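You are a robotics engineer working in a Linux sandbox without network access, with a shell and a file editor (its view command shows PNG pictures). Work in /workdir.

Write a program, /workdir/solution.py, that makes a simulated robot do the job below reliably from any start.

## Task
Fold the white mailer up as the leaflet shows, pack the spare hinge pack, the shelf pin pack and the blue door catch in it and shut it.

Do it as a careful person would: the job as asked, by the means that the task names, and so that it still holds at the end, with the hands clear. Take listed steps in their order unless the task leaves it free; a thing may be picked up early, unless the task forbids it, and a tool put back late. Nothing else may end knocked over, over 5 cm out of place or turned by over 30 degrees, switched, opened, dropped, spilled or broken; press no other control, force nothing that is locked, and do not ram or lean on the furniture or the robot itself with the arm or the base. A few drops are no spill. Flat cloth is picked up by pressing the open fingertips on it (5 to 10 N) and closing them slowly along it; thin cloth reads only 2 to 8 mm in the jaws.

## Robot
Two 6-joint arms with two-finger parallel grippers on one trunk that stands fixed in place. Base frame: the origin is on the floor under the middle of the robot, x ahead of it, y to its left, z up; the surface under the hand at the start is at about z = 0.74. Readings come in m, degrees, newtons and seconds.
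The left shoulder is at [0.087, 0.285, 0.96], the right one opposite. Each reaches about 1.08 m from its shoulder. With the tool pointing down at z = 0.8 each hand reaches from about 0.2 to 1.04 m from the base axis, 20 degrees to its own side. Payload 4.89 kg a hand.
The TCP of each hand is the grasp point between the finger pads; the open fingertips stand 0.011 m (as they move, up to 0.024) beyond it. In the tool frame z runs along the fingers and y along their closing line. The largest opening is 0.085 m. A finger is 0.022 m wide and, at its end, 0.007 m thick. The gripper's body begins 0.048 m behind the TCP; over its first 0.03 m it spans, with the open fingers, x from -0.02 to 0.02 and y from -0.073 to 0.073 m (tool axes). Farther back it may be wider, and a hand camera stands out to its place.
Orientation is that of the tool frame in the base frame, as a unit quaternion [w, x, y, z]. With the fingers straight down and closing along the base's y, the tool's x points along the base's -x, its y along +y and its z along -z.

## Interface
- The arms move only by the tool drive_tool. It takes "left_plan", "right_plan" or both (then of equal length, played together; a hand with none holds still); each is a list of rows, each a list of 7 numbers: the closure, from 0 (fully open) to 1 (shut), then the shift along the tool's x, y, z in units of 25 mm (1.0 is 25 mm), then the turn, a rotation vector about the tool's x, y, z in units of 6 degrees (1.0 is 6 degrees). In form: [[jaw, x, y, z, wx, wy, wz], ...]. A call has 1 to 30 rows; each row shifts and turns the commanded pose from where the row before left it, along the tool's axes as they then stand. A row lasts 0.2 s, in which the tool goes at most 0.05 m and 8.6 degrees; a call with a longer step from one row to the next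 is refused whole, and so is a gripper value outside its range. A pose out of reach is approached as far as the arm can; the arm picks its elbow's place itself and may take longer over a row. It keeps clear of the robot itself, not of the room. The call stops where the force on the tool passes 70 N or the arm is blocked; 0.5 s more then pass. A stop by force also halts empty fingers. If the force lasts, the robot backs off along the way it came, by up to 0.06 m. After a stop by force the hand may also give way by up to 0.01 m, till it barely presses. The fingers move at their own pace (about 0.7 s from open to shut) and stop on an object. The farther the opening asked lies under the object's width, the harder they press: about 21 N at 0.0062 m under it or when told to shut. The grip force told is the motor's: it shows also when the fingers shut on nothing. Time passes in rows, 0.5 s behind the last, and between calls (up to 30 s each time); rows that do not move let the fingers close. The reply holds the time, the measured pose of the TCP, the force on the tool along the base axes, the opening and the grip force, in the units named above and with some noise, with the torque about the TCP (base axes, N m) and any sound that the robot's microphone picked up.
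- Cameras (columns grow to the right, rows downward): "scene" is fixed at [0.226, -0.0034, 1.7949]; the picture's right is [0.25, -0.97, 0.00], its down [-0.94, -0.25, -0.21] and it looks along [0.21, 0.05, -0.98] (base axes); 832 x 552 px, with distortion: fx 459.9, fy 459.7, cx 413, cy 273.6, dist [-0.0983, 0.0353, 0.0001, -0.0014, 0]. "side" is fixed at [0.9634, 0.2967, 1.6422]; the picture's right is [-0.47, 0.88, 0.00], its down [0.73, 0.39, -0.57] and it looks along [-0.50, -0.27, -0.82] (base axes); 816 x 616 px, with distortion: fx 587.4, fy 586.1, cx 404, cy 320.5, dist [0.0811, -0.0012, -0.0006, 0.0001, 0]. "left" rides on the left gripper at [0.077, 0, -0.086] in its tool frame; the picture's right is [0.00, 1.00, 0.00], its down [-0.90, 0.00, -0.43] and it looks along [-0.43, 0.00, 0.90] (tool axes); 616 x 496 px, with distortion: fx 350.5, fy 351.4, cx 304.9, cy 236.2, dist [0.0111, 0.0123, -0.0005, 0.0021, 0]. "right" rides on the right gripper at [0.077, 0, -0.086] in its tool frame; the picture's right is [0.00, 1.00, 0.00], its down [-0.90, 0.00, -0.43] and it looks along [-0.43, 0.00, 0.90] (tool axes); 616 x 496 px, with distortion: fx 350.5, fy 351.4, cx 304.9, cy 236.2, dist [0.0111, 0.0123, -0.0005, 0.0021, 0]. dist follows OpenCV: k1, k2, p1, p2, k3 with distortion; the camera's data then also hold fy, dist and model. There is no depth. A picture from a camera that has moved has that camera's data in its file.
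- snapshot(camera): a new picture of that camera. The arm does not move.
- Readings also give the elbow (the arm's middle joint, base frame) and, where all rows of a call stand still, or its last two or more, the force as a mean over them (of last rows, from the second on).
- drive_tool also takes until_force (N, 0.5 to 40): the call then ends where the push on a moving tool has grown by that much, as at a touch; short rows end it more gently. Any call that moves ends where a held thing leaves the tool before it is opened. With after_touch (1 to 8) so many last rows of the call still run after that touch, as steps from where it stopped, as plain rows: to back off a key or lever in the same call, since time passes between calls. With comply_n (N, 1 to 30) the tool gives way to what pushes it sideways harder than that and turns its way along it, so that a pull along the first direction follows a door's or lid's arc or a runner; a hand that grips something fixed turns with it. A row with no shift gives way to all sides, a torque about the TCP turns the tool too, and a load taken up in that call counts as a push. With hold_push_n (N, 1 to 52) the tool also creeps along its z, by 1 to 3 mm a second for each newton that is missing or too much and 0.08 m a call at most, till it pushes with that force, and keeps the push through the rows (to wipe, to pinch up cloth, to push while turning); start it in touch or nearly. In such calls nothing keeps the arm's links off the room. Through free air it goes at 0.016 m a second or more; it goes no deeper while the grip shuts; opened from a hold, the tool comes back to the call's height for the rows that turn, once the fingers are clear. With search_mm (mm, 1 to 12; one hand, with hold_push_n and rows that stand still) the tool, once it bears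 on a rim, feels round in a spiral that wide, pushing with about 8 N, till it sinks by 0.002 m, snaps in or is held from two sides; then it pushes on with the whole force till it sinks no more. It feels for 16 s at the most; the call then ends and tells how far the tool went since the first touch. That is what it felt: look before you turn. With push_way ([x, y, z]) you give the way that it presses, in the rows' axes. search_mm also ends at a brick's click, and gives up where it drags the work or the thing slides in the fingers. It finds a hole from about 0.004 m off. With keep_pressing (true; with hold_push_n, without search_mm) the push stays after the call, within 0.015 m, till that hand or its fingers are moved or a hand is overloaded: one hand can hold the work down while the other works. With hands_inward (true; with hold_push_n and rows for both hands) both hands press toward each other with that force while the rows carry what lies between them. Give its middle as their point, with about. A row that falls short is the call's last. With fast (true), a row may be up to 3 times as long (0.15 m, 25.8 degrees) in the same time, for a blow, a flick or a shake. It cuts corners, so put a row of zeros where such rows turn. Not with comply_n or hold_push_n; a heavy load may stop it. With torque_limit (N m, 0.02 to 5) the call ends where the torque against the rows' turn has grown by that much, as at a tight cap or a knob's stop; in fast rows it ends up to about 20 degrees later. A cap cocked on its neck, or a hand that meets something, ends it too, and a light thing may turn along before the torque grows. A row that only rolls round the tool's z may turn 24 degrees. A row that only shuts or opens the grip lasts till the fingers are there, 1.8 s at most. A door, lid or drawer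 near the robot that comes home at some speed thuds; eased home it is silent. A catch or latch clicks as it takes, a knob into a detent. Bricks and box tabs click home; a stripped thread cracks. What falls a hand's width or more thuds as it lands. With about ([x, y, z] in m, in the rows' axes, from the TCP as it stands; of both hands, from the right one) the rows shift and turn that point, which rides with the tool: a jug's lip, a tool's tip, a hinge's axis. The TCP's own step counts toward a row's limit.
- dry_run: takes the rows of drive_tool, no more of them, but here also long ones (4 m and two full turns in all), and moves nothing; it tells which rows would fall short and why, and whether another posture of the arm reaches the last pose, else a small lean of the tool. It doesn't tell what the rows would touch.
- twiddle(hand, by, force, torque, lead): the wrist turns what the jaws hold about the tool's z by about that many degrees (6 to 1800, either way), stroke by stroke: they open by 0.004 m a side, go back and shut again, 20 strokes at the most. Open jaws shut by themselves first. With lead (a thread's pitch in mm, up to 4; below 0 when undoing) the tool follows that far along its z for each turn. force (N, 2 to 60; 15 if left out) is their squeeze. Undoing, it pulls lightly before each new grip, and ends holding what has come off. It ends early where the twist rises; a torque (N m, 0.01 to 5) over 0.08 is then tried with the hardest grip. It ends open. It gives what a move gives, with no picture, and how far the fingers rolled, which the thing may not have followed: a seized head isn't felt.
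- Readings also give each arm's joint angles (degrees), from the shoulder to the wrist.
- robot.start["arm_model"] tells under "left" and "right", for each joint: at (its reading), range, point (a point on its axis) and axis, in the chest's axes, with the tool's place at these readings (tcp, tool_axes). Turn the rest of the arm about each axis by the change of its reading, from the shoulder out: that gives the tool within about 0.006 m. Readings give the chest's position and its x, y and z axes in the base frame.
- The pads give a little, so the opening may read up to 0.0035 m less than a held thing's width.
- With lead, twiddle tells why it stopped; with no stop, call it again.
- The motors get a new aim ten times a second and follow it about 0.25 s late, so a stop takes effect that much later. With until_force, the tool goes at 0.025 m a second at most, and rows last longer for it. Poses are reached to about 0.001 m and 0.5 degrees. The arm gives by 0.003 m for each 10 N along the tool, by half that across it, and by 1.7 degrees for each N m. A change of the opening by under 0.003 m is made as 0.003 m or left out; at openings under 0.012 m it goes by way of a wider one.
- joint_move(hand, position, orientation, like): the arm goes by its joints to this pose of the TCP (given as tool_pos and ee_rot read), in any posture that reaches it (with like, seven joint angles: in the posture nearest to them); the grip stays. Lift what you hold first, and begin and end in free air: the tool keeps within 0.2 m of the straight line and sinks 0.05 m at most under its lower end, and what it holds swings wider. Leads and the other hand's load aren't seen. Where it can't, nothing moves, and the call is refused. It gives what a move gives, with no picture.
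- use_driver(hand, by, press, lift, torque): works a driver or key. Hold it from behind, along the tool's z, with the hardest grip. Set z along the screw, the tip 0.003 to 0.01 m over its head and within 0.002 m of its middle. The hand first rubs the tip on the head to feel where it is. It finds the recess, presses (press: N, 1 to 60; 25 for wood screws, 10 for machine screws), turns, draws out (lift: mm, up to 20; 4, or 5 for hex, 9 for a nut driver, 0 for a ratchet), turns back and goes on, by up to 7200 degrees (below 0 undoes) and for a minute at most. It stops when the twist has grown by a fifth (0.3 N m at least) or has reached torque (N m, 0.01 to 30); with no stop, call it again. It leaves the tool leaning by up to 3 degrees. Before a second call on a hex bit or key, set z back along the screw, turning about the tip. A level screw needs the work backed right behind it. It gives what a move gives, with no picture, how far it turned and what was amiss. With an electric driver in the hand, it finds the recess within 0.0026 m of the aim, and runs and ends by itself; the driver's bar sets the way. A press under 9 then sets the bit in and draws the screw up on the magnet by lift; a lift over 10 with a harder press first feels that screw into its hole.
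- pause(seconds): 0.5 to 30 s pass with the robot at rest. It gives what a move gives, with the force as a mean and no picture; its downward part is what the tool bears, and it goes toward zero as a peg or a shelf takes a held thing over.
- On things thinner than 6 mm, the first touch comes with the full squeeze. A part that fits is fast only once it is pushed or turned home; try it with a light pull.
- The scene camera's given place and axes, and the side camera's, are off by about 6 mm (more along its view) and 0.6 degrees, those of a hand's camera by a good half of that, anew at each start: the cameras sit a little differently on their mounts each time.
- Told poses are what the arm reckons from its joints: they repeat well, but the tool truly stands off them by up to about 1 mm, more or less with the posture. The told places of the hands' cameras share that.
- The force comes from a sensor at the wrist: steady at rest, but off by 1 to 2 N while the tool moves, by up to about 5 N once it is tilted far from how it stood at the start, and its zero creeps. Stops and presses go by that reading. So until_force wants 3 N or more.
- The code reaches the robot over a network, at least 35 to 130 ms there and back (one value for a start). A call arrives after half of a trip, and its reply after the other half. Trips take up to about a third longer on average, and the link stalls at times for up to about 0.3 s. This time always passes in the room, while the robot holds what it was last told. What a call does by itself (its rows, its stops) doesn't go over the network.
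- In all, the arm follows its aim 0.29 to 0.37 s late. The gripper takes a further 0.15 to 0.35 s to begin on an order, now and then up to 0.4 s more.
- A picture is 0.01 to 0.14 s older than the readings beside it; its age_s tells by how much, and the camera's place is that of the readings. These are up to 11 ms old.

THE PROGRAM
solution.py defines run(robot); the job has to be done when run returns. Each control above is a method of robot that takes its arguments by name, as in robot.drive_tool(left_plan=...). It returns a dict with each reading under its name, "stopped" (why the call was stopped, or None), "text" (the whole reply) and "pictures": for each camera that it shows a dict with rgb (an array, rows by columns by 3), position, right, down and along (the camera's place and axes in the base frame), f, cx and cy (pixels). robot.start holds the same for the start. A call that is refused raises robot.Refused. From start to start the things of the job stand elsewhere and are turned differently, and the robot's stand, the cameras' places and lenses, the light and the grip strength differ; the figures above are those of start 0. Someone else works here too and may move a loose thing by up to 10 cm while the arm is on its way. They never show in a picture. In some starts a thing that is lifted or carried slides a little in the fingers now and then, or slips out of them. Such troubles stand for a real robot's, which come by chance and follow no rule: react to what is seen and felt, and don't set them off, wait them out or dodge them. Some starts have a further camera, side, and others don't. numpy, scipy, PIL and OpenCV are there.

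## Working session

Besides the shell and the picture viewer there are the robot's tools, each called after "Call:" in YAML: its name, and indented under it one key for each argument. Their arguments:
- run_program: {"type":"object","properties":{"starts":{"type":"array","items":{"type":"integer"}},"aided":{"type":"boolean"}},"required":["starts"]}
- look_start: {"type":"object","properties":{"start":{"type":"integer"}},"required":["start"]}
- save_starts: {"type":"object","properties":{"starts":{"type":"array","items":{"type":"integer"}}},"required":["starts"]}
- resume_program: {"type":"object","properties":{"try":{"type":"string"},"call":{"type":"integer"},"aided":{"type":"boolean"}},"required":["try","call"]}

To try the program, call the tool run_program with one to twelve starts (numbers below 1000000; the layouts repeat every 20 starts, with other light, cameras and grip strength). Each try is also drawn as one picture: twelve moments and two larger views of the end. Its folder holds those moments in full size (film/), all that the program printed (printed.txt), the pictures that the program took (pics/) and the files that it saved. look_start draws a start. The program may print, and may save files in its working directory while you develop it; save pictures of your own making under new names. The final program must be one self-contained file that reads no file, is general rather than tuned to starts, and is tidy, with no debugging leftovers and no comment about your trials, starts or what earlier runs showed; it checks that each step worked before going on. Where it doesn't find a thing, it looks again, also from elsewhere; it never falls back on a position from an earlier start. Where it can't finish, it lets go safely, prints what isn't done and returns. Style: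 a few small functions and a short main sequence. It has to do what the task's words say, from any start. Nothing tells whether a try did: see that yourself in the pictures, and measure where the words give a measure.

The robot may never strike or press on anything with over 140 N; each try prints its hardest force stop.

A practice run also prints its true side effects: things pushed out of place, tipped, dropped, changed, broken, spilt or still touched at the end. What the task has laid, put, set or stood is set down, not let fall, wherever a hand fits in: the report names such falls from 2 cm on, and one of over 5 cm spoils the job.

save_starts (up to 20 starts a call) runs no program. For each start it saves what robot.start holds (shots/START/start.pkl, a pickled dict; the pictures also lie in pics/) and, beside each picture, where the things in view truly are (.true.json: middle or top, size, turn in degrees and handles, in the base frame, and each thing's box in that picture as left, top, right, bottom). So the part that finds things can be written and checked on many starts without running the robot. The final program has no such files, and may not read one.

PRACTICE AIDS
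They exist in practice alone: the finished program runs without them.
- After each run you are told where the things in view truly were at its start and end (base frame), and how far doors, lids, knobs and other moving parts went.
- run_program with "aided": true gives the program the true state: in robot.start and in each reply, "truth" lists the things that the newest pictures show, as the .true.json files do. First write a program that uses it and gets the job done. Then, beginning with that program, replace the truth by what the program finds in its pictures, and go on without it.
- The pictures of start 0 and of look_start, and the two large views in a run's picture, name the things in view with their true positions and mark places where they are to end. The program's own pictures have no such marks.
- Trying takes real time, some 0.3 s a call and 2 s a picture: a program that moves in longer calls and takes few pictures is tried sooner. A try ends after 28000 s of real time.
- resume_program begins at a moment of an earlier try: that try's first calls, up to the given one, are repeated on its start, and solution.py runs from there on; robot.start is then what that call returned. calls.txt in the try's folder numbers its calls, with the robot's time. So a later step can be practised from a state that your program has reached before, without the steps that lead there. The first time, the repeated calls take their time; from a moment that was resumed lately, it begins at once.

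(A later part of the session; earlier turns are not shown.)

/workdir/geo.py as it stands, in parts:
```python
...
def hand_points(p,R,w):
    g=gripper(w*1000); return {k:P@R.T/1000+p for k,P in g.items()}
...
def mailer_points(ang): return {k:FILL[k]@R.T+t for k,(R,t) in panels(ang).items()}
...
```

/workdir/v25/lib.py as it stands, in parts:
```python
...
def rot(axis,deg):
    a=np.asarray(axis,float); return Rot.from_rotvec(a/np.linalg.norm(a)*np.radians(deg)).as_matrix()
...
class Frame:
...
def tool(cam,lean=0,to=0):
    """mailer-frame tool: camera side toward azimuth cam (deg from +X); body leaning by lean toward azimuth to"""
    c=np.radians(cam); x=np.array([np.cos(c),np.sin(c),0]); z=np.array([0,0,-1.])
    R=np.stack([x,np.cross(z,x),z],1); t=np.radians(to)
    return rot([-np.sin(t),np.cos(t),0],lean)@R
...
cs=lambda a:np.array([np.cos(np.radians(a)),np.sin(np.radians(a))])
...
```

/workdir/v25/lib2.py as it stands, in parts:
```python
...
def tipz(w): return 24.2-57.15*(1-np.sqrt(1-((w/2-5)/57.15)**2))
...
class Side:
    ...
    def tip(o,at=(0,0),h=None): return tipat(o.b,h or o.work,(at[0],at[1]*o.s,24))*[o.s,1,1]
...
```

Call:
run_program:
  starts: [13,19,14,8]
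  aided: true

```text
start 13: the program ran to its end; ended at 352 s after 183 calls; force stops 8, the hardest at 112 N; side effects: spares box flap is still touched; picture: runs/025_start13/film.png
truly, at the start (base frame, m): white mailer middle [0.463, -0.03, 0.741], turned -77.0 degrees; spare hinge pack middle [0.442, 0.337, 0.75], turned 79.0 degrees; white mailer inside top [0.467, -0.029, 0.743], turned -77.0 degrees; shelf pin pack middle [0.493, -0.359, 0.749], turned -178.0 degrees; blue door catch middle [0.691, -0.301, 0.748], turned 123.0 degrees; white mailer right inner wall middle [0.509, -0.234, 0.741], turned to 0.0 degrees (shut 90.0, open 0.0); white mailer left back ear middle [0.527, 0.123, 0.741], turned to 0.0 degrees (shut 90.0, open 0.0); white mailer right wall top middle [0.501, -0.2, 0.741], turned to 0.0 degrees (shut 90.0, open 0.0); white mailer left lid wing middle [0.627, 0.131, 0.741], turned to 0.0 degrees (shut 90.0, open 0.0); white mailer left inner wall middle [0.417, 0.174, 0.741], turned to 0.0 degrees (shut 90.0, open 0.0); white mailer left wall top middle [0.424, 0.141, 0.741], turned to 0.0 degrees (shut 90.0, open 0.0); white mailer left outer wall middle [0.432, 0.107, 0.741], turned to 0.0 degrees (shut 90.0, open 0.0); white mailer right back ear middle [0.587, -0.14, 0.741], turned to 0.0 degrees (shut 90.0, open 0.0); white mailer right outer wall middle [0.493, -0.166, 0.741], turned to 0.0 degrees (shut 90.0, open 0.0); white mailer right lid wing middle [0.68, -0.104, 0.741], turned to 0.0 degrees (shut 90.0, open 0.0); white mailer back wall middle [0.558, -0.008, 0.741], turned to -0.0 degrees (shut 90.0, open 0.0)
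truly, at the end (base frame, m): white mailer middle [0.617, -0.319, 0.741], turned -154.0 degrees; spare hinge pack middle [0.653, -0.314, 0.753], turned -62.0 degrees; white mailer inside top [0.619, -0.323, 0.743], turned -154.0 degrees; shelf pin pack middle [0.593, -0.359, 0.752], turned 120.0 degrees; blue door catch middle [0.571, -0.306, 0.751], turned 25.0 degrees; white mailer tuck flap middle [0.6, -0.282, 0.901], turned to -57.2 degrees (shut 90.0, open 0.0); white mailer right lid wing middle [0.514, -0.378, 0.831], turned to 24.1 degrees (shut 90.0, open 0.0); white mailer lid middle [0.624, -0.332, 0.839], turned to 60.7 degrees (shut 90.0, open 0.0); white mailer right front ear middle [0.508, -0.331, 0.772], turned to 93.3 degrees (shut 90.0, open 0.0); white mailer front wall middle [0.588, -0.259, 0.773], turned to 89.7 degrees (shut 90.0, open 0.0); white mailer right back ear middle [0.528, -0.408, 0.773], turned to 62.0 degrees (shut 90.0, open 0.0); white mailer right outer wall middle [0.492, -0.38, 0.747], turned to 9.6 degrees (shut 90.0, open 0.0); white mailer back wall middle [0.647, -0.381, 0.773], turned to 87.4 degrees (shut 90.0, open 0.0); white mailer right wall top middle [0.461, -0.395, 0.753], turned to 0.5 degrees (shut 90.0, open 0.0); white mailer right inner wall middle [0.434, -0.408, 0.769], turned to 21.1 degrees (shut 90.0, open 0.0); white mailer left lid wing middle [0.728, -0.275, 0.833], turned to 20.3 degrees (shut 90.0, open 0.0)
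truly, parts that move: white mailer right inner wall turns from 90 (shut) to 0 (open) degrees: 0 at the start, -10 to 134.6 on the way, 21.1 at the end; white mailer left back ear turns from 90 (shut) to 0 (open) degrees: 0 at the start, -56.3 to 164.5 on the way, 88.2 at the end; white mailer right wall top turns from 90 (shut) to 0 (open) degrees: 0 at the start, -6.8 to 9.8 on the way, 0.5 at the end; white mailer left lid wing turns from 90 (shut) to 0 (open) degrees: 0 at the start, 0 to 61.5 on the way, 20.3 at the end; white mailer left inner wall turns from 90 (shut) to 0 (open) degrees: 0 at the start, 0 to 142.6 on the way, 79.9 at the end; white mailer left wall top turns from 90 (shut) to 0 (open) degrees: 0 at the start, -140 to 8.9 on the way, -65.6 at the end; white mailer left outer wall turns from 90 (shut) to 0 (open) degrees: 0 at the start, 0 to 90.6 on the way, 36.6 at the end; white mailer right back ear turns from 90 (shut) to 0 (open) degrees: 0 at the start, -56.3 to 162.9 on the way, 62 at the end

start 19: the program ran to its end; ended at 354 s after 185 calls; force stops 14, the hardest at 94 N; side effects: spares box lid is still touched; spares box flap is still touched; picture: runs/025_start19/film.png
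truly, at the start (base frame, m): white mailer middle [0.555, 0.095, 0.741], turned -106.0 degrees; spare hinge pack middle [0.737, 0.363, 0.75], turned -36.0 degrees; white mailer inside top [0.559, 0.094, 0.743], turned -106.0 degrees; shelf pin pack middle [0.774, -0.231, 0.749], turned -20.0 degrees; blue door catch middle [0.435, -0.214, 0.748], turned -51.0 degrees; white mailer left front ear middle [0.5, 0.251, 0.741], turned to -0.0 degrees (shut 90.0, open 0.0); white mailer left outer wall middle [0.594, 0.229, 0.741], turned to 0.0 degrees (shut 90.0, open 0.0); white mailer left wall top middle [0.604, 0.263, 0.741], turned to 0.0 degrees (shut 90.0, open 0.0); white mailer left inner wall middle [0.614, 0.295, 0.741], turned to 0.0 degrees (shut 90.0, open 0.0); white mailer left back ear middle [0.686, 0.197, 0.741], turned to 0.0 degrees (shut 90.0, open 0.0); white mailer front wall middle [0.461, 0.122, 0.741], turned to 0.0 degrees (shut 90.0, open 0.0); white mailer right lid wing middle [0.709, -0.076, 0.741], turned to 0.0 degrees (shut 90.0, open 0.0); white mailer right back ear middle [0.61, -0.062, 0.741], turned to 0.0 degrees (shut 90.0, open 0.0); white mailer back wall middle [0.649, 0.067, 0.741], turned to -0.0 degrees (shut 90.0, open 0.0); white mailer right inner wall middle [0.496, -0.106, 0.741], turned to 0.0 degrees (shut 90.0, open 0.0); white mailer right wall top middle [0.506, -0.073, 0.741], turned to 0.0 degrees (shut 90.0, open 0.0)
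truly, at the end (base frame, m): white mailer middle [0.556, 0.135, 0.741], turned -121.0 degrees; spare hinge pack middle [0.572, 0.157, 0.753], turned -31.0 degrees; white mailer inside top [0.56, 0.133, 0.743], turned -121.0 degrees; shelf pin pack middle [0.549, -0.03, 0.752], turned -4.0 degrees; blue door catch middle [0.507, 0.123, 0.751], turned -120.0 degrees; white mailer tuck flap middle [0.507, 0.165, 0.903], turned to -4.7 degrees (shut 90.0, open 0.0); white mailer lid middle [0.568, 0.128, 0.845], turned to 50.6 degrees (shut 90.0, open 0.0); white mailer front wall middle [0.5, 0.17, 0.773], turned to 89.7 degrees (shut 90.0, open 0.0); white mailer left lid wing middle [0.628, 0.232, 0.842], turned to 9.9 degrees (shut 90.0, open 0.0); white mailer right lid wing middle [0.499, 0.034, 0.835], turned to 35.3 degrees (shut 90.0, open 0.0); white mailer right front ear middle [0.471, 0.067, 0.772], turned to 94.0 degrees (shut 90.0, open 0.0); white mailer left front ear middle [0.581, 0.245, 0.772], turned to 85.9 degrees (shut 90.0, open 0.0); white mailer back wall middle [0.613, 0.101, 0.773], turned to 91.4 degrees (shut 90.0, open 0.0); white mailer left back ear middle [0.642, 0.206, 0.771], turned to 88.2 degrees (shut 90.0, open 0.0); white mailer left inner wall middle [0.653, 0.292, 0.807], turned to 5.7 degrees (shut 90.0, open 0.0); white mailer left wall top middle [0.64, 0.272, 0.783], turned to 0.9 degrees (shut 90.0, open 0.0)
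truly, parts that move: white mailer left front ear turns from 90 (shut) to 0 (open) degrees: -0 at the start, -71.3 to 169 on the way, 85.9 at the end; white mailer left outer wall turns from 90 (shut) to 0 (open) degrees: 0 at the start, 0 to 90.8 on the way, 38.5 at the end; white mailer left wall top turns from 90 (shut) to 0 (open) degrees: 0 at the start, -2.2 to 9.4 on the way, 0.9 at the end; white mailer left inner wall turns from 90 (shut) to 0 (open) degrees: 0 at the start, -21.6 to 134.6 on the way, 5.7 at the end; white mailer left back ear turns from 90 (shut) to 0 (open) degrees: 0 at the start, -55.3 to 164.7 on the way, 88.2 at the end; white mailer front wall turns from 90 (shut) to 0 (open) degrees: 0 at the start, 0 to 159 on the way, 89.7 at the end; white mailer right lid wing turns from 90 (shut) to 0 (open) degrees: 0 at the start, 0 to 98.1 on the way, 35.3 at the end; white mailer right back ear turns from 90 (shut) to 0 (open) degrees: 0 at the start, -55.3 to 162.8 on the way, 92.9 at the end

start 14: the program ran to its end; ended at 366 s after 181 calls; force stops 6, the hardest at 109 N; side effects: spare hinge pack was dropped, not set down; spare hinge pack was let fall 6 cm into its place; picture: runs/025_start14/film.png
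truly, at the start (base frame, m): white mailer middle [0.484, -0.082, 0.741], turned -55.0 degrees; spare hinge pack middle [0.742, 0.2, 0.75], turned -158.0 degrees; white mailer inside top [0.487, -0.079, 0.743], turned -55.0 degrees; shelf pin pack middle [0.48, -0.384, 0.749], turned 0.0 degrees; blue door catch middle [0.638, -0.451, 0.748], turned 40.0 degrees; white mailer left lid wing middle [0.575, 0.129, 0.741], turned to 0.0 degrees (shut 90.0, open 0.0); white mailer left back ear middle [0.486, 0.084, 0.741], turned to 0.0 degrees (shut 90.0, open 0.0); white mailer lid middle [0.643, 0.03, 0.741], turned to 0.0 degrees (shut 90.0, open 0.0); white mailer back wall middle [0.564, -0.025, 0.741], turned to 0.0 degrees (shut 90.0, open 0.0); white mailer left outer wall middle [0.403, 0.033, 0.742], turned to -0.0 degrees (shut 90.0, open 0.0); white mailer tuck flap middle [0.719, 0.083, 0.741], turned to -0.0 degrees (shut 90.0, open 0.0); white mailer left wall top middle [0.383, 0.062, 0.742], turned to 0.0 degrees (shut 90.0, open 0.0); white mailer left inner wall middle [0.364, 0.09, 0.742], turned to 0.0 degrees (shut 90.0, open 0.0); white mailer right inner wall middle [0.603, -0.253, 0.741], turned to 0.0 degrees (shut 90.0, open 0.0); white mailer right lid wing middle [0.713, -0.068, 0.741], turned to 0.0 degrees (shut 90.0, open 0.0); white mailer right wall top middle [0.584, -0.225, 0.741], turned to 0.0 degrees (shut 90.0, open 0.0)
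truly, at the end (base frame, m): white mailer middle [0.494, -0.289, 0.741], turned -30.0 degrees; spare hinge pack middle [0.515, -0.107, 0.75], turned -152.0 degrees; shelf pin pack middle [0.525, -0.299, 0.752], turned 60.0 degrees; blue door catch middle [0.501, -0.349, 0.754], turned -28.0 degrees; white mailer right lid wing middle [0.6, -0.341, 0.839], turned to 30.5 degrees (shut 90.0, open 0.0); white mailer right inner wall middle [0.669, -0.388, 0.776], turned to 21.8 degrees (shut 90.0, open 0.0); white mailer right wall top middle [0.645, -0.374, 0.757], turned to 0.6 degrees (shut 90.0, open 0.0); white mailer right back ear middle [0.606, -0.311, 0.771], turned to 84.2 degrees (shut 90.0, open 0.0); white mailer right outer wall middle [0.615, -0.358, 0.749], turned to 13.4 degrees (shut 90.0, open 0.0); white mailer right front ear middle [0.561, -0.38, 0.779], turned to 94.4 degrees (shut 90.0, open 0.0); white mailer lid middle [0.502, -0.275, 0.847], turned to 47.8 degrees (shut 90.0, open 0.0); white mailer tuck flap middle [0.466, -0.339, 0.903], turned to 12.5 degrees (shut 90.0, open 0.0); white mailer left lid wing middle [0.395, -0.222, 0.842], turned to 19.7 degrees (shut 90.0, open 0.0); white mailer left inner wall middle [0.312, -0.186, 0.745], turned to 0.6 degrees (shut 90.0, open 0.0); white mailer left back ear middle [0.415, -0.202, 0.771], turned to 76.5 degrees (shut 90.0, open 0.0); white mailer back wall middle [0.527, -0.232, 0.773], turned to 91.0 degrees (shut 90.0, open 0.0)
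truly, parts that move: white mailer left lid wing turns from 90 (shut) to 0 (open) degrees: 0 at the start, 0 to 78.4 on the way, 19.7 at the end; white mailer left back ear turns from 90 (shut) to 0 (open) degrees: 0 at the start, -73.1 to 164.7 on the way, 76.5 at the end; white mailer lid turns from 90 (shut) to 0 (open) degrees: 0 at the start, -9.8 to 86.6 on the way, 47.8 at the end; white mailer back wall turns from 90 (shut) to 0 (open) degrees: 0 at the start, 0 to 161.2 on the way, 91 at the end; white mailer left outer wall turns from 90 (shut) to 0 (open) degrees: -0 at the start, -0 to 0.4 on the way, 0 at the end; white mailer tuck flap turns from 90 (shut) to 0 (open) degrees: -0 at the start, -13.6 to 89.7 on the way, 12.5 at the end; white mailer left wall top turns from 90 (shut) to 0 (open) degrees: 0 at the start, 0 to 4.7 on the way, 4.7 at the end; white mailer left inner wall turns from 90 (shut) to 0 (open) degrees: 0 at the start, 0 to 0.6 on the way, 0.6 at the end

start 8: the program crashed; ended at 280 s after 159 calls; force stops 7, the hardest at 86 N; side effects: spares box back is still touched; spares box right dust is still touched; spares box right side is still touched; spares box left roll is still touched; spares box left inner is still touched; picture: runs/025_start8/film.png
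truly, at the start (base frame, m): white mailer middle [0.555, 0.065, 0.741], turned -82.0 degrees; spare hinge pack middle [0.664, 0.339, 0.75], turned -170.0 degrees; white mailer inside top [0.559, 0.065, 0.743], turned -82.0 degrees; shelf pin pack middle [0.472, -0.231, 0.749], turned -13.0 degrees; blue door catch middle [0.579, -0.315, 0.748], turned -114.0 degrees; white mailer left back ear middle [0.631, 0.212, 0.741], turned to 0.0 degrees (shut 90.0, open 0.0); white mailer left lid wing middle [0.732, 0.212, 0.741], turned to 0.0 degrees (shut 90.0, open 0.0); white mailer left inner wall middle [0.525, 0.272, 0.741], turned to 0.0 degrees (shut 90.0, open 0.0); white mailer left wall top middle [0.53, 0.238, 0.741], turned to 0.0 degrees (shut 90.0, open 0.0); white mailer left outer wall middle [0.535, 0.203, 0.741], turned to 0.0 degrees (shut 90.0, open 0.0); white mailer right inner wall middle [0.586, -0.142, 0.741], turned to 0.0 degrees (shut 90.0, open 0.0); white mailer right wall top middle [0.581, -0.108, 0.741], turned to 0.0 degrees (shut 90.0, open 0.0); white mailer back wall middle [0.652, 0.079, 0.741], turned to -0.0 degrees (shut 90.0, open 0.0); white mailer right outer wall middle [0.576, -0.074, 0.741], turned to 0.0 degrees (shut 90.0, open 0.0); white mailer right back ear middle [0.671, -0.055, 0.741], turned to 0.0 degrees (shut 90.0, open 0.0); white mailer lid middle [0.748, 0.093, 0.741], turned to -0.0 degrees (shut 90.0, open 0.0)
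truly, at the end (base frame, m): white mailer middle [0.308, 0.269, 0.749], turned 148.0 degrees; spare hinge pack middle [0.664, 0.339, 0.75], turned -170.0 degrees; white mailer inside top [0.306, 0.266, 0.75], turned 148.0 degrees; shelf pin pack middle [0.472, -0.231, 0.749], turned -13.0 degrees; blue door catch middle [0.579, -0.315, 0.748], turned -114.0 degrees; white mailer left inner wall middle [0.428, 0.194, 0.831], turned to 38.2 degrees (shut 90.0, open 0.0); white mailer left wall top middle [0.43, 0.193, 0.798], turned to 1.4 degrees (shut 90.0, open 0.0); white mailer left outer wall middle [0.414, 0.203, 0.768], turned to 61.1 degrees (shut 90.0, open 0.0); white mailer left back ear middle [0.36, 0.153, 0.784], turned to 93.7 degrees (shut 90.0, open 0.0); white mailer left front ear middle [0.471, 0.275, 0.757], turned to 1.8 degrees (shut 90.0, open 0.0); white mailer right back ear middle [0.184, 0.263, 0.798], turned to 91.4 degrees (shut 90.0, open 0.0); white mailer right inner wall middle [0.176, 0.352, 0.845], turned to 1.5 degrees (shut 90.0, open 0.0); white mailer right wall top middle [0.189, 0.343, 0.815], turned to 0.3 degrees (shut 90.0, open 0.0); white mailer back wall middle [0.261, 0.191, 0.769], turned to 39.4 degrees (shut 90.0, open 0.0); white mailer right outer wall middle [0.203, 0.335, 0.784], turned to 57.9 degrees (shut 90.0, open 0.0); white mailer lid middle [0.224, 0.126, 0.829], turned to -0.9 degrees (shut 90.0, open 0.0)
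truly, parts that move: white mailer left back ear turns from 90 (shut) to 0 (open) degrees: 0 at the start, -53.4 to 164.1 on the way, 93.7 at the end; white mailer left lid wing turns from 90 (shut) to 0 (open) degrees: 0 at the start, 0 to 0.1 on the way, 0.1 at the end; white mailer left inner wall turns from 90 (shut) to 0 (open) degrees: 0 at the start, -116.6 to 134.4 on the way, 38.2 at the end; white mailer left wall top turns from 90 (shut) to 0 (open) degrees: 0 at the start, -7.7 to 11.8 on the way, 1.4 at the end; white mailer left outer wall turns from 90 (shut) to 0 (open) degrees: 0 at the start, 0 to 138.5 on the way, 61.1 at the end; white mailer right inner wall turns from 90 (shut) to 0 (open) degrees: 0 at the start, -34.7 to 135.3 on the way, 1.5 at the end; white mailer right wall top turns from 90 (shut) to 0 (open) degrees: 0 at the start, -7.8 to 9.6 on the way, 0.3 at the end; white mailer back wall turns from 90 (shut) to 0 (open) degrees: -0 at the start, -0 to 156 on the way, 39.4 at the end
Traceback (most recent call last):
  File "solution.py", line 14, in run
    for name in ITEMS: pack(b,name)
                       ~~~~^^^^^^^^
  File "/workdir/steps.py", line 113, in pack
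    b.go(**{h:[at(xy,30,cam,width-7),at(xy,100,cam,width-7),at((s*170,-50),100,-90,width-7),at((spot[0],-40),95,-90,width-7),at((spot[0],min(spot[1],-15)),78,-90,width-7),at(spot,40,-90,width-7),at(spot,15,-90,width-7)]},step=0.04)
    ~~~~^^^^^^^^^^^^^^^^^^^^^^^^^^^^^^^^^^^^^^^^^^^^^^^^^^^^^^^^^^^^^^^^^^^^^^^^^^^^^^^^^^^^^^^^^^^^^^^^^^^^^^^^^^^^^^^^^^^^^^^^^^^^^^^^^^^^^^^^^^^^^^^^^^^^^^^^^^^^^^^^^^^^^^^^^^^^^^^^^^^^^^^^^^^^^^^^^^^^^^^^^^^^^^^^^^^^^^^^^^^^^^^
  File "/workdir/lib.py", line 48, in go
    s.last=s.r.drive_tool(**args,**kw); s.n+=1
           ~~~~~~~~~~~~~~^^^^^^^^^^^^^
Refused: row 1 steps farther than a row can; nothing moved
```

```bash
cd /workdir; for s in 13 19 14 8; do echo == $s; ./lg 025_start$s | grep -n 'STOP\|TEXT' | head -5 | cut -c1-170; done; ./lg 025_start13 | grep -n '^#\|^N' | head -32 | cut -c1-150
```

```text
== 13
107:[90] r t=173.4 e=32.9 F=1.8 -0.6 6.3 w=34 STOP stopped in row 3 (right hand): the force on the tool passed its limit 
109:[91] r t=174.5 e=36 F=2.6 -0.4 5.3 w=28 STOP stopped in row 3 (right hand): the force on the tool passed its limit 
145:[118] l t=226 e=33.6 F=-1.5 0.3 5.9 w=34 STOP stopped in row 3 (left hand): the force on the tool passed its limit a
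147:[119] l t=227.2 e=41.3 F=-1.4 2.1 6.6 w=30 STOP stopped in row 3 (left hand): the force on the tool passed its limit a
149:[120] l t=229.2 e=53.3 F=-1.7 0.7 6.7 w=22 STOP stopped in row 8 (left hand): the force on the tool passed its limit a
== 19
107:[90] r t=174.5 e=34.1 F=0.8 1.1 5.1 w=36 STOP stopped in row 3 (right hand): the force on the tool passed its limit 
109:[91] r t=175.7 e=42.7 F=1.8 1.3 5 w=29 STOP stopped in row 3 (right hand): the force on the tool passed its limit 
111:[92] r t=176.9 e=45.8 F=1.4 -1.4 11.3 w=14 STOP stopped in row 4 (right hand): the force on the tool passed its limit 
113:[93] r t=179.6 e=52 F=1.6 0.5 9.9 w=3 STOP stopped in row 11 (right hand): the force on the tool passed its limit
115:[94] r t=182.4 e=56.8 F=3.1 1.9 10.8 w=3 STOP stopped in row 12 (right hand): the force on the tool passed its limit
== 14
101:[86] r t=176.3 e=32.4 F=0.8 -1.8 2.9 w=40 STOP stopped in row 3 (right hand): the force on the tool passed its limit 
103:[87] r t=177.5 e=41.1 F=1.5 -1.4 6.7 w=29 STOP stopped in row 4 (right hand): the force on the tool passed its limit 
105:[88] r t=179.8 e=50.3 F=0.7 2.1 1.8 w=37 STOP stopped in row 9 (right hand): the force on the tool passed its limit 
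123:[102] l t=206.7 e=3.7 F=0.7 1.3 0 w=0 STOP stopped in row 5 (right hand): the force on the tool passed its limit 
139:[115] l t=233.5 e=25.2 F=-2.4 -1.3 0.6 w=48 STOP stopped in row 11 (left hand): the force on the tool passed its limit 
== 8
103:[87] r t=165.8 e=41.3 F=0.5 1.3 10.3 w=29 STOP stopped in row 2 (right hand): the force on the tool passed its limit 
105:[88] r t=167.1 e=45.1 F=0.5 1.2 6.9 w=14 STOP stopped in row 4 (right hand): the force on the tool passed its limit 
107:[89] r t=170.1 e=52.7 F=-0.5 1.9 9.4 w=5 STOP stopped in row 13 (right hand): the force on the tool passed its limit
109:[90] r t=173.2 e=58.5 F=0.1 1 10.1 w=5 STOP stopped in row 13 (right hand): the force on the tool passed its limit
111:[91] r t=176.2 e=64.3 F=-0.6 -0.2 10.2 w=5 STOP stopped in row 12 (right hand): the force on the tool passed its limit
8:N 20.7 z 0.1 shift -5.1 c 7.9
11:# [ 1  2 45] [0 0] -78 0 F=131.9
13:# [ 1  2 44] [0 0] -78 0 F=158.3 Lfe=-69.2 Rfe=-69.2
16:# [ 1  2 44] [0 0] -78 0 F=90.2 Lfe=-36.3 Rfe=-36.3
24:N 22.8 z 3.1 shift -0.7 c 8.3
28:# [1 0 0] [1 0] -78 0 F=90.2 tuck=33.9
35:# [-2 -7 39] [ 0 -2] -77 0 F=90.1 B=18.1 lid=12.3 tuck=59.3 Rfe=-36.3 Row=-3.7 Rwt=1.4 Riw=2.0
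37:# [-2 -7 39] [ 0 -2] -77 0 F=90.1 B=114.4 lid=8.3 tuck=-14.2 Rfe=-36.3 Row=-1.7 Rwt=0.5 Riw=0.8
40:# [-1 -8 40] [ 0 -2] -77 0 F=90.1 B=55.8 lid=0.8 tuck=11.9 Rfe=-36.3 Row=-0.8 Riw=0.4
43:# [-1 -8 40] [-0  0] -77 0 F=90.1 B=132.7 lid=1.3 Rfe=-36.3
45:# [-1 -7 39] [-0  0] -77 0 F=90 B=156.6 lid=-4.9 Lbe=-56.3 Rfe=-36.3 Rbe=-56.3
48:# [ 0 -8 39] [-0  0] -77 0 F=89.9 B=87.8 Lbe=-26.3 Rfe=-36.3 Rbe=-26.3
55:# [ 1 -4 26] [ 1 -0] -77 0 F=89.8 B=79.5 lid=0.5 Lfe=-36.3 Lbe=164.5 Rfe=-36.3 Rbe=-26.3
58:# [ 1 -5 25] [-0 -0] -77 0 F=89.8 B=79.5 lid=0.5 Lfe=-36.3 Lbe=93.8 Rfe=-36.3 Rbe=-26.3
61:# [ 2 -4 26] [1 1] -77 0 F=82 B=79.5 lid=0.5 Lfe=170.5 Lbe=93.8 Rfe=-36.3 Rbe=-26.3
64:# [ 2 -5 26] [1 1] -77 0 F=82 B=79.5 Lfe=95.7 Lbe=93.8 Rfe=-36.3 Rbe=-26.3
73:# [-4 -1 25] [0 0] -77 0 F=82 B=76 lid=0.5 Lfe=95.7 Lbe=93.7 Rbe=162.9
76:# [-4 -1 26] [0 0] -77 0 F=82 B=76 lid=0.5 Lfe=95.7 Lbe=93.7 Rfe=-36.3 Rbe=93.0
79:# [-4 -1 26] [0 0] -77 0 F=80 B=76 lid=0.5 Lfe=95.7 Lbe=93.7 Rfe=169 Rbe=93.0
82:# [-4 -1 25] [0 0] -77 0 F=80 B=76 Lfe=95.7 Lbe=93.7 Rfe=94.9 Rbe=93.0
84:# [-4 -0 25] [0 0] -77 0 F=91.1 B=76 lid=0.5 Lfe=95.7 Lbe=93.7 Rfe=94.9 Rbe=93.0
86:# [-4 -1 26] [0 0] -77 0 F=91.1 B=92 lid=4.5 Lfe=95.7 Lbe=93.7 Rfe=94.9 Rbe=93 Rwing=4.2
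88:# [-4 -1 26] [0 0] -77 0 F=91.1 B=89.2 lid=1.5 Lfe=95.7 Lbe=93.7 Rfe=94.9 Rbe=93 Rwing=1.4
92:N 23.1 z -0.2 shift -2 c 8.0
95:# [-9 -3 40] [1 0] -77 0 F=91 B=88.8 Lfe=95.6 Lbe=93.7 Rfe=94.9 Rbe=93 Row=1.3 Rwt=9.5 Riw=134.6 Rwing=1.4
97:# [-9 -4 41] [1 0] -77 0 F=91 B=88.8 lid=1.4 Lfe=95.6 Lbe=93.7 Rfe=94.9 Rbe=93 Row=0.9 Rwt=1.3 Riw=76.0
100:# [-9 -3 40] [0 0] -77 0 F=91 B=88.8 Lfe=95.6 Lbe=93.7 Rfe=94.9 Rbe=93 Row=69.8 Rwt=-2.3 Riw=22.6 Rwing=1.4
102:# [-9 -3 40] [0 0] -77 0 F=91 B=88.8 Lfe=95.6 Lbe=93.7 Rfe=94.9 Rbe=93 Row=19.6 Rwt=0.9 Riw=65.9 Rwing=1.4
104:# [-8 -3 40] [0 0] -77 0 F=91 B=88.8 Lfe=95.6 Lbe=93.7 Rfe=94.9 Rbe=93 Row=90.5 Rwt=-5.3 Riw=-10 Rwing=1.4
106:# [-8 -2 39] [0 0] -77 0 F=91 B=88.8 Lfe=95.6 Lbe=93.7 Rfe=94.9 Rbe=93 Row=88.5 Rwt=-1.3 Riw=22.4 Rwing=1.4
108:# [-2 -1  4] [-15   3] -78 0 F=91 B=88.2 Lfe=95.3 Lbe=93.4 Rfe=94.6 Rbe=93 Row=78.1 Rwt=2.5 Riw=16.6 Rwing=1.4
110:# [-1 -2  2] [-23   3] -77 0 F=90.9 B=87.8 lid=1.2 Lfe=95.2 Lbe=93.3 Rfe=94.5 Rbe=92.8 Row=66.1 Rwt=3.1 Riw=26.8 Rwing=1.4
```

View /workdir/runs/025_start13/film.png

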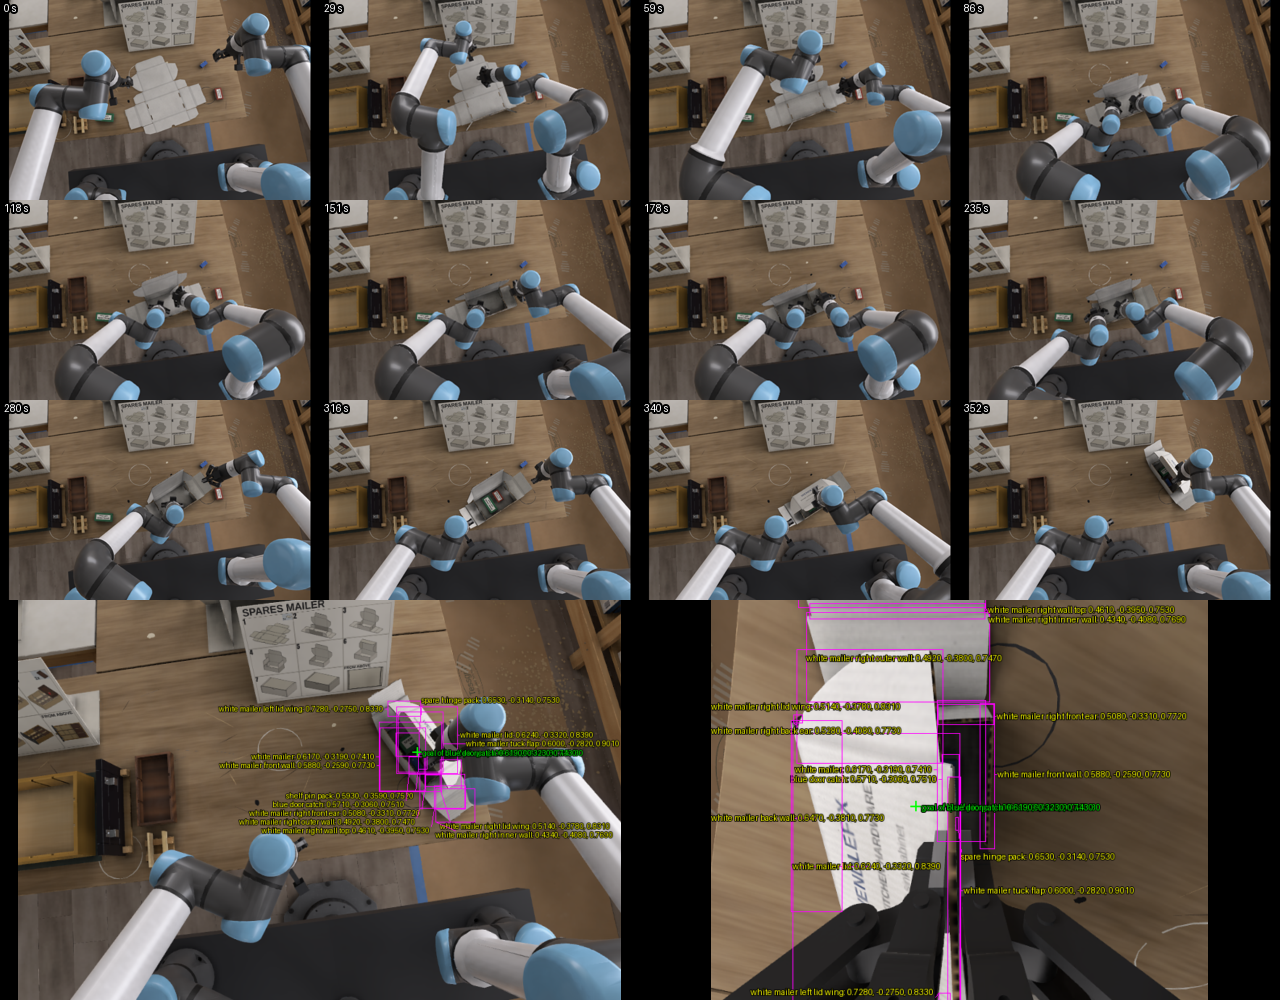

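```bash
cd /workdir; ./lg 025_start19 | grep '^#' | sed -e 's/[LR][fb]e=[-0-9.]* //g' -e 's/[LR]\(ow\|wt\|iw\)=[-0-9.]* \?//g' | tail -18 | cut -c1-150; echo; ./lg 025_start14 | grep '^#\|^N' | sed -n '1,10p;20,31p' | cut -c1-150; echo;  ./lg 025_start8 | head -16 | cut -c1-130
```

```text
# [ 2 -0  2] [3 5] -107 0 F=90.9 B=85.6 
# [ 1 -1  0] [3 5] -107 0 F=90.9 B=85.6 
# [ 1 -2  2] [6 4] -107 0 F=90.9 B=85.5 
# [ 1 -2  2] [ 9 -1] -107 0 F=90.8 B=85.2 lid=0.8 
# [ 1 -2  2] [ 1 -4] -103 0 F=90.8 B=92 lid=4.8 Lwing=8 
# [5 1 4] [106  -4] -98 0 F=90.1 B=87.9 tuck=10.9 Lwing=25.4 Rbe=92.1
# [ 2 -1  3] [105  -4] -98 0 F=90.1 B=89.6 lid=1 Lwing=9.9 Rbe=92.1
# [-1 -6 25] [ 0 -0] -98 0 F=89.9 B=92 lid=6.3 Rwing=19.4
# [-2 -5 25] [ 0 -0] -98 0 F=89.9 B=82 lid=0.9 tuck=10.9 Rwing=60.8
# [-2 -5 25] [ 0 -0] -98 0 F=89.9 B=81.6 lid=0.9 Rwing=56.6
# [1 1 0] [ 0 -0] -98 0 Lwing=9.9 Rwing=56.6
# [ 0  0 -0] [-1 -0] -98 0 Lwing=9.9 Rwing=56.6
# [ 1  0 -1] [-129   -1] -120 0 F=89.8 B=79.6 lid=0.5 tuck=10.9 Lwing=9.9 Rfe=94.0
# [ 0  1 -0] [-0  1] -120 0 F=89.8 B=89.2 lid=0.7 tuck=10.8 Lwing=9.9 Rwing=60.7
# [0 0 0] [-1  0] -120 0 F=89.8 B=76 lid=59.5 tuck=-19 Lwing=9.9 Rwing=25.3
# [ 1  0 -1] [-1  0] -120 0 F=89.8 B=75.1 lid=60 tuck=-16.7 Lwing=9.9 Rwing=24.8
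# [ 1 -1 -1] [-1  0] -120 0 F=89.8 B=71.4 lid=61.3 tuck=-5 Lwing=9.9 Rwing=23.5
# [  3 -21 -11] [-0 10] -121 0 F=89.7 B=91.4 lid=50.6 tuck=-4.7 Lwing=9.9 Rwing=35.3

N 20.2 z 0.1 shift -5.7 c 7.3
# [ 1  2 44] [ 1 -1] -56 0 F=133.3
# [ 1  2 44] [ 1 -1] -56 0 F=158.9 Lfe=-70.9 Rfe=-70.9
# [ 1  2 43] [ 1 -1] -56 0 F=90.8 Lfe=-37.5 Rfe=-37.5
N 24.6 z 1.3 shift 0 c 9.0
# [-0 -1  0] [ 0 -0] -56 0 F=90.8 tuck=42.9
# [-7 -8 40] [ 0 -0] -56 0 F=90.8 B=18.4 lid=12.3 tuck=59.2 Rfe=-37.4 Row=-1.8 Rwt=0.8 Riw=1.3
# [-8 -8 40] [ 0 -0] -56 0 F=90.8 B=114.6 lid=7.8 tuck=-13.5 Rfe=-37.4
# [-7 -8 40] [ 0 -0] -56 0 F=90.8 B=56.1 lid=0.9 tuck=12.5 Rfe=-37.4
# [-7 -8 40] [-0 -0] -56 0 F=90.8 B=133.3 lid=1.5 Rfe=-37.4
# [-5 -2 26] [1 1] -56 0 F=80.1 B=80.8 Lfe=96 Lbe=92.8 Rfe=95.7 Rbe=94.3
N 24.4 z 0.5 shift -0.6 c 9.4
# [-10  -0  40] [ 1 -0] -56 0 F=80.1 B=80.8 Lfe=96 Lbe=92.8 Rfe=95.7 Rbe=94.3 Row=0.7 Rwt=9.5 Riw=133.8
# [-10  -0  40] [ 1 -0] -56 0 F=80.1 B=80.8 Lfe=96 Lbe=92.8 Rfe=95.7 Rbe=94.3 Row=0.9 Rwt=1.3 Riw=75.7
# [-9 -0 40] [ 0 -0] -56 0 F=80.1 B=80.8 Lfe=96 Lbe=92.8 Rfe=95.7 Rbe=94.3 Row=70.2 Rwt=-2.1 Riw=22.2
# [-6 -0 39] [ 0 -0] -56 0 F=80.1 B=80.8 Lfe=96 Lbe=92.8 Rfe=95.7 Rbe=94.3 Row=20.3 Rwt=0.9 Riw=66.0
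# [-6  0 39] [ 0 -0] -56 0 F=80.1 B=80.8 Lfe=96 Lbe=92.8 Rfe=95.7 Rbe=94.3 Row=88.4 Rwt=-7 Riw=-4.1
# [-5  1 38] [ 0 -0] -56 0 F=80.1 B=80.6 Lfe=96 Lbe=92.8 Rfe=95.7 Rbe=94.3 Row=86 Rwt=1 Riw=23.7
# [-1 -1  5] [ 0 -0] -56 0 F=80.1 B=80.6 Lfe=96 Lbe=92.8 Rfe=95.7 Rbe=94.3 Row=84 Rwt=2.8 Riw=20.4
# [-1  0  3] [0 1] -56 0 F=80.1 B=80.6 Lfe=96 Lbe=92.8 Rfe=95.7 Rbe=94.3 Row=83.7 Rwt=3.1 Riw=14.5
# [-2 -1  4] [-2  2] -55 0 F=80.1 B=80.6 Lfe=96 Lbe=92.8 Rfe=95.7 Rbe=94.3 Row=74.8 Rwt=4.1 Riw=25.9
# [0 1 0] [-62 -18] -49 0 F=80.1 B=63.1 lid=18 Lfe=95.4 Lbe=92.2 Rfe=95.2 Rbe=93.8 Row=3.9 Rwt=11.7 Riw=83.6

Mon Dec 28 09:18:45 2026
-82 {'drag': 1, 'nosq': 1}
[1] l t=3.7 e=0.9 F=-0.4 0.9 0 w=0 
[1] r t=3.7 e=0.5 F=0.6 -0.1 0.2 w=0 
[2] r t=4.6 e=2.1 F=-1.1 -0.2 6.1 w=0 
[3] r t=5.6 e=1.4 F=2.8 -9.6 35.5 w=0 
[4] l t=7.2 e=6.8 F=-1.6 -18.8 3.8 w=0 
N 19.8 z -0.3 shift -5.8 c 7.2
[5] l t=10.3 e=0.9 F=-0.2 -0.1 -0.4 w=0 
[6] l t=11.5 e=0.9 F=-0.2 -0.1 -0.7 w=0 
# [ 4  1 45] [1 0] -82 0 F=38.8
[8] l t=13.9 e=0.4 F=0.3 0.5 0 w=0 
# [ 4  2 44] [1 0] -82 0 F=38.8
[10] l t=19.9 e=0.7 F=0.1 1 0.1 w=0 
[11] l t=20.9 e=0.6 F=-0.6 -0.2 -0.8 w=0 
# [ 4  2 44] [1 0] -82 0 F=38.8
```

```bash
cd /workdir; ./lg 025_start13 | sed -n 85,93p | cut -c1-100
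cat > /tmp/t.py <<'E'
import sys; sys.path.insert(0,'/workdir')
from lib2 import *
import geo
from scipy.spatial import cKDTree
M=Frame(0,0,0)
def G(x,z,l=0,w=0,y=0): return M.tip((x,-4,z),rot([0,1,0],l)@tool(-90,8,-90),1-w/85,(0,y,tipz(w)))
O=lambda x,z,l,w:G(x,z,l,w,-w/2)
def gap(t,ang):
    H={k:(P-M.o)@M.R*1000 for k,P in geo.hand_points(t[0],t[1],0.085*(1-t[2])).items()}; A=dict(F=90,B=90,Rfe=92,Rbe=92,Lfe=92,Lbe=92,**ang); P=geo.mailer_points(A); out=[]
    for k in ('Riw','Row','Rfe','Rbe','Rwing','F'):
        T=cKDTree(P[k])
        for n,Q in H.items():
            d=T.query(Q,distance_upper_bound=20)[0].min()-1.5
            if d<8: out.append(f'{n}-{k}:{d:.0f}')
    z=min(Q[:,2].min() for Q in H.values())
    return ' '.join(out)+f' z{z:.0f}'
def C(a,l): return G(*(np.array([108.3,1.5])+69.7*cs(a)+20.5*cs(90-l)),l)
for a,l in ((60,-14),(86,-20),(45,-20)): print('carry',a,gap(C(a,l),dict(Row=a,Riw=90-l-a)))
for row,iw in ((30,62),(36,66),(45,66),(45,76)):
    print(row,iw)
    for nm,t in (('open',G(*(np.array([108.3,1.5])+69.7*cs(45)+20.5*cs(110)),-20,50)),('a',O(190,66,10,85)),('b',O(186,36,45,85)),('c',O(176,24,48,85))): print('  ',nm,gap(t,dict(Row=row,Riw=iw)))
for a,r,l in ((35,62,48),(48,60,48),(62,58,47),(76,57,46),(88,56.5,45)):
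    print(a,[gap(O(*(np.array([108.3,1.5])+r*cs(a)),l,85),dict(Row=a+1.5,Riw=iw)) for iw in (58,76)])
E
python3 /tmp/t.py
```

```text
[73] r t=141.8 e=1 F=-0.1 1.4 0.3 w=0 
# [-4 -1 26] [0 0] -77 0 F=91.1 B=92 lid=4.5 Lfe=95.7 Lbe=93.7 Rfe=94.9 Rbe=93 Rwing=4.2
[74] r t=143.5 e=1.8 F=-0.4 0.4 0.2 w=0 
# [-4 -1 26] [0 0] -77 0 F=91.1 B=89.2 lid=1.5 Lfe=95.7 Lbe=93.7 Rfe=94.9 Rbe=93 Rwing=1.4
[76] r t=145.5 e=0.7 F=0 -0.3 0.2 w=0 
[77] l t=146.5 e=0.1 F=-6.7 -2.8 39.6 w=0 
[78] r t=148.2 e=7.6 F=23.2 -2.4 3.8 w=0 
N 23.1 z -0.2 shift -2 c 8.0
[79] r t=151.4 e=2.6 F=0.3 -0.9 7.1 w=0 
carry 60 pad-Riw:-1 link-Riw:0 z79
carry 86 pad-Riw:-1 link-Riw:0 z87
carry 45 pad-Riw:-1 link-Riw:0 z66
30 62
   open pad-Riw:-1 z58
   a  z63
   b  z30
   c  z18
36 66
   open  z58
   a  z63
   b  z30
   c  z18
45 66
   open  z58
   a  z63
   b pad-Riw:-1 z30
   c pad-Riw:-1 link-Riw:7 z18
45 76
   open  z58
   a  z63
   b pad-Riw:-1 z30
   c pad-Riw:-1 z18
35 ['pad-Riw:-1 palm-Riw:8 pad-Row:0 z31', 'pad-Riw:-1 pad-Row:0 z31']
48 ['pad-Riw:1 pad-Row:0 z40', 'pad-Riw:1 pad-Row:0 z40']
62 ['pad-Riw:4 pad-Row:-0 z47', 'pad-Riw:4 pad-Row:-0 z47']
76 ['pad-Riw:7 pad-Row:-0 z51', 'pad-Riw:7 pad-Row:-0 z51']
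88 ['pad-Row:-0 pad-Rfe:5 z52', 'pad-Row:-0 pad-Rfe:5 z52']
```

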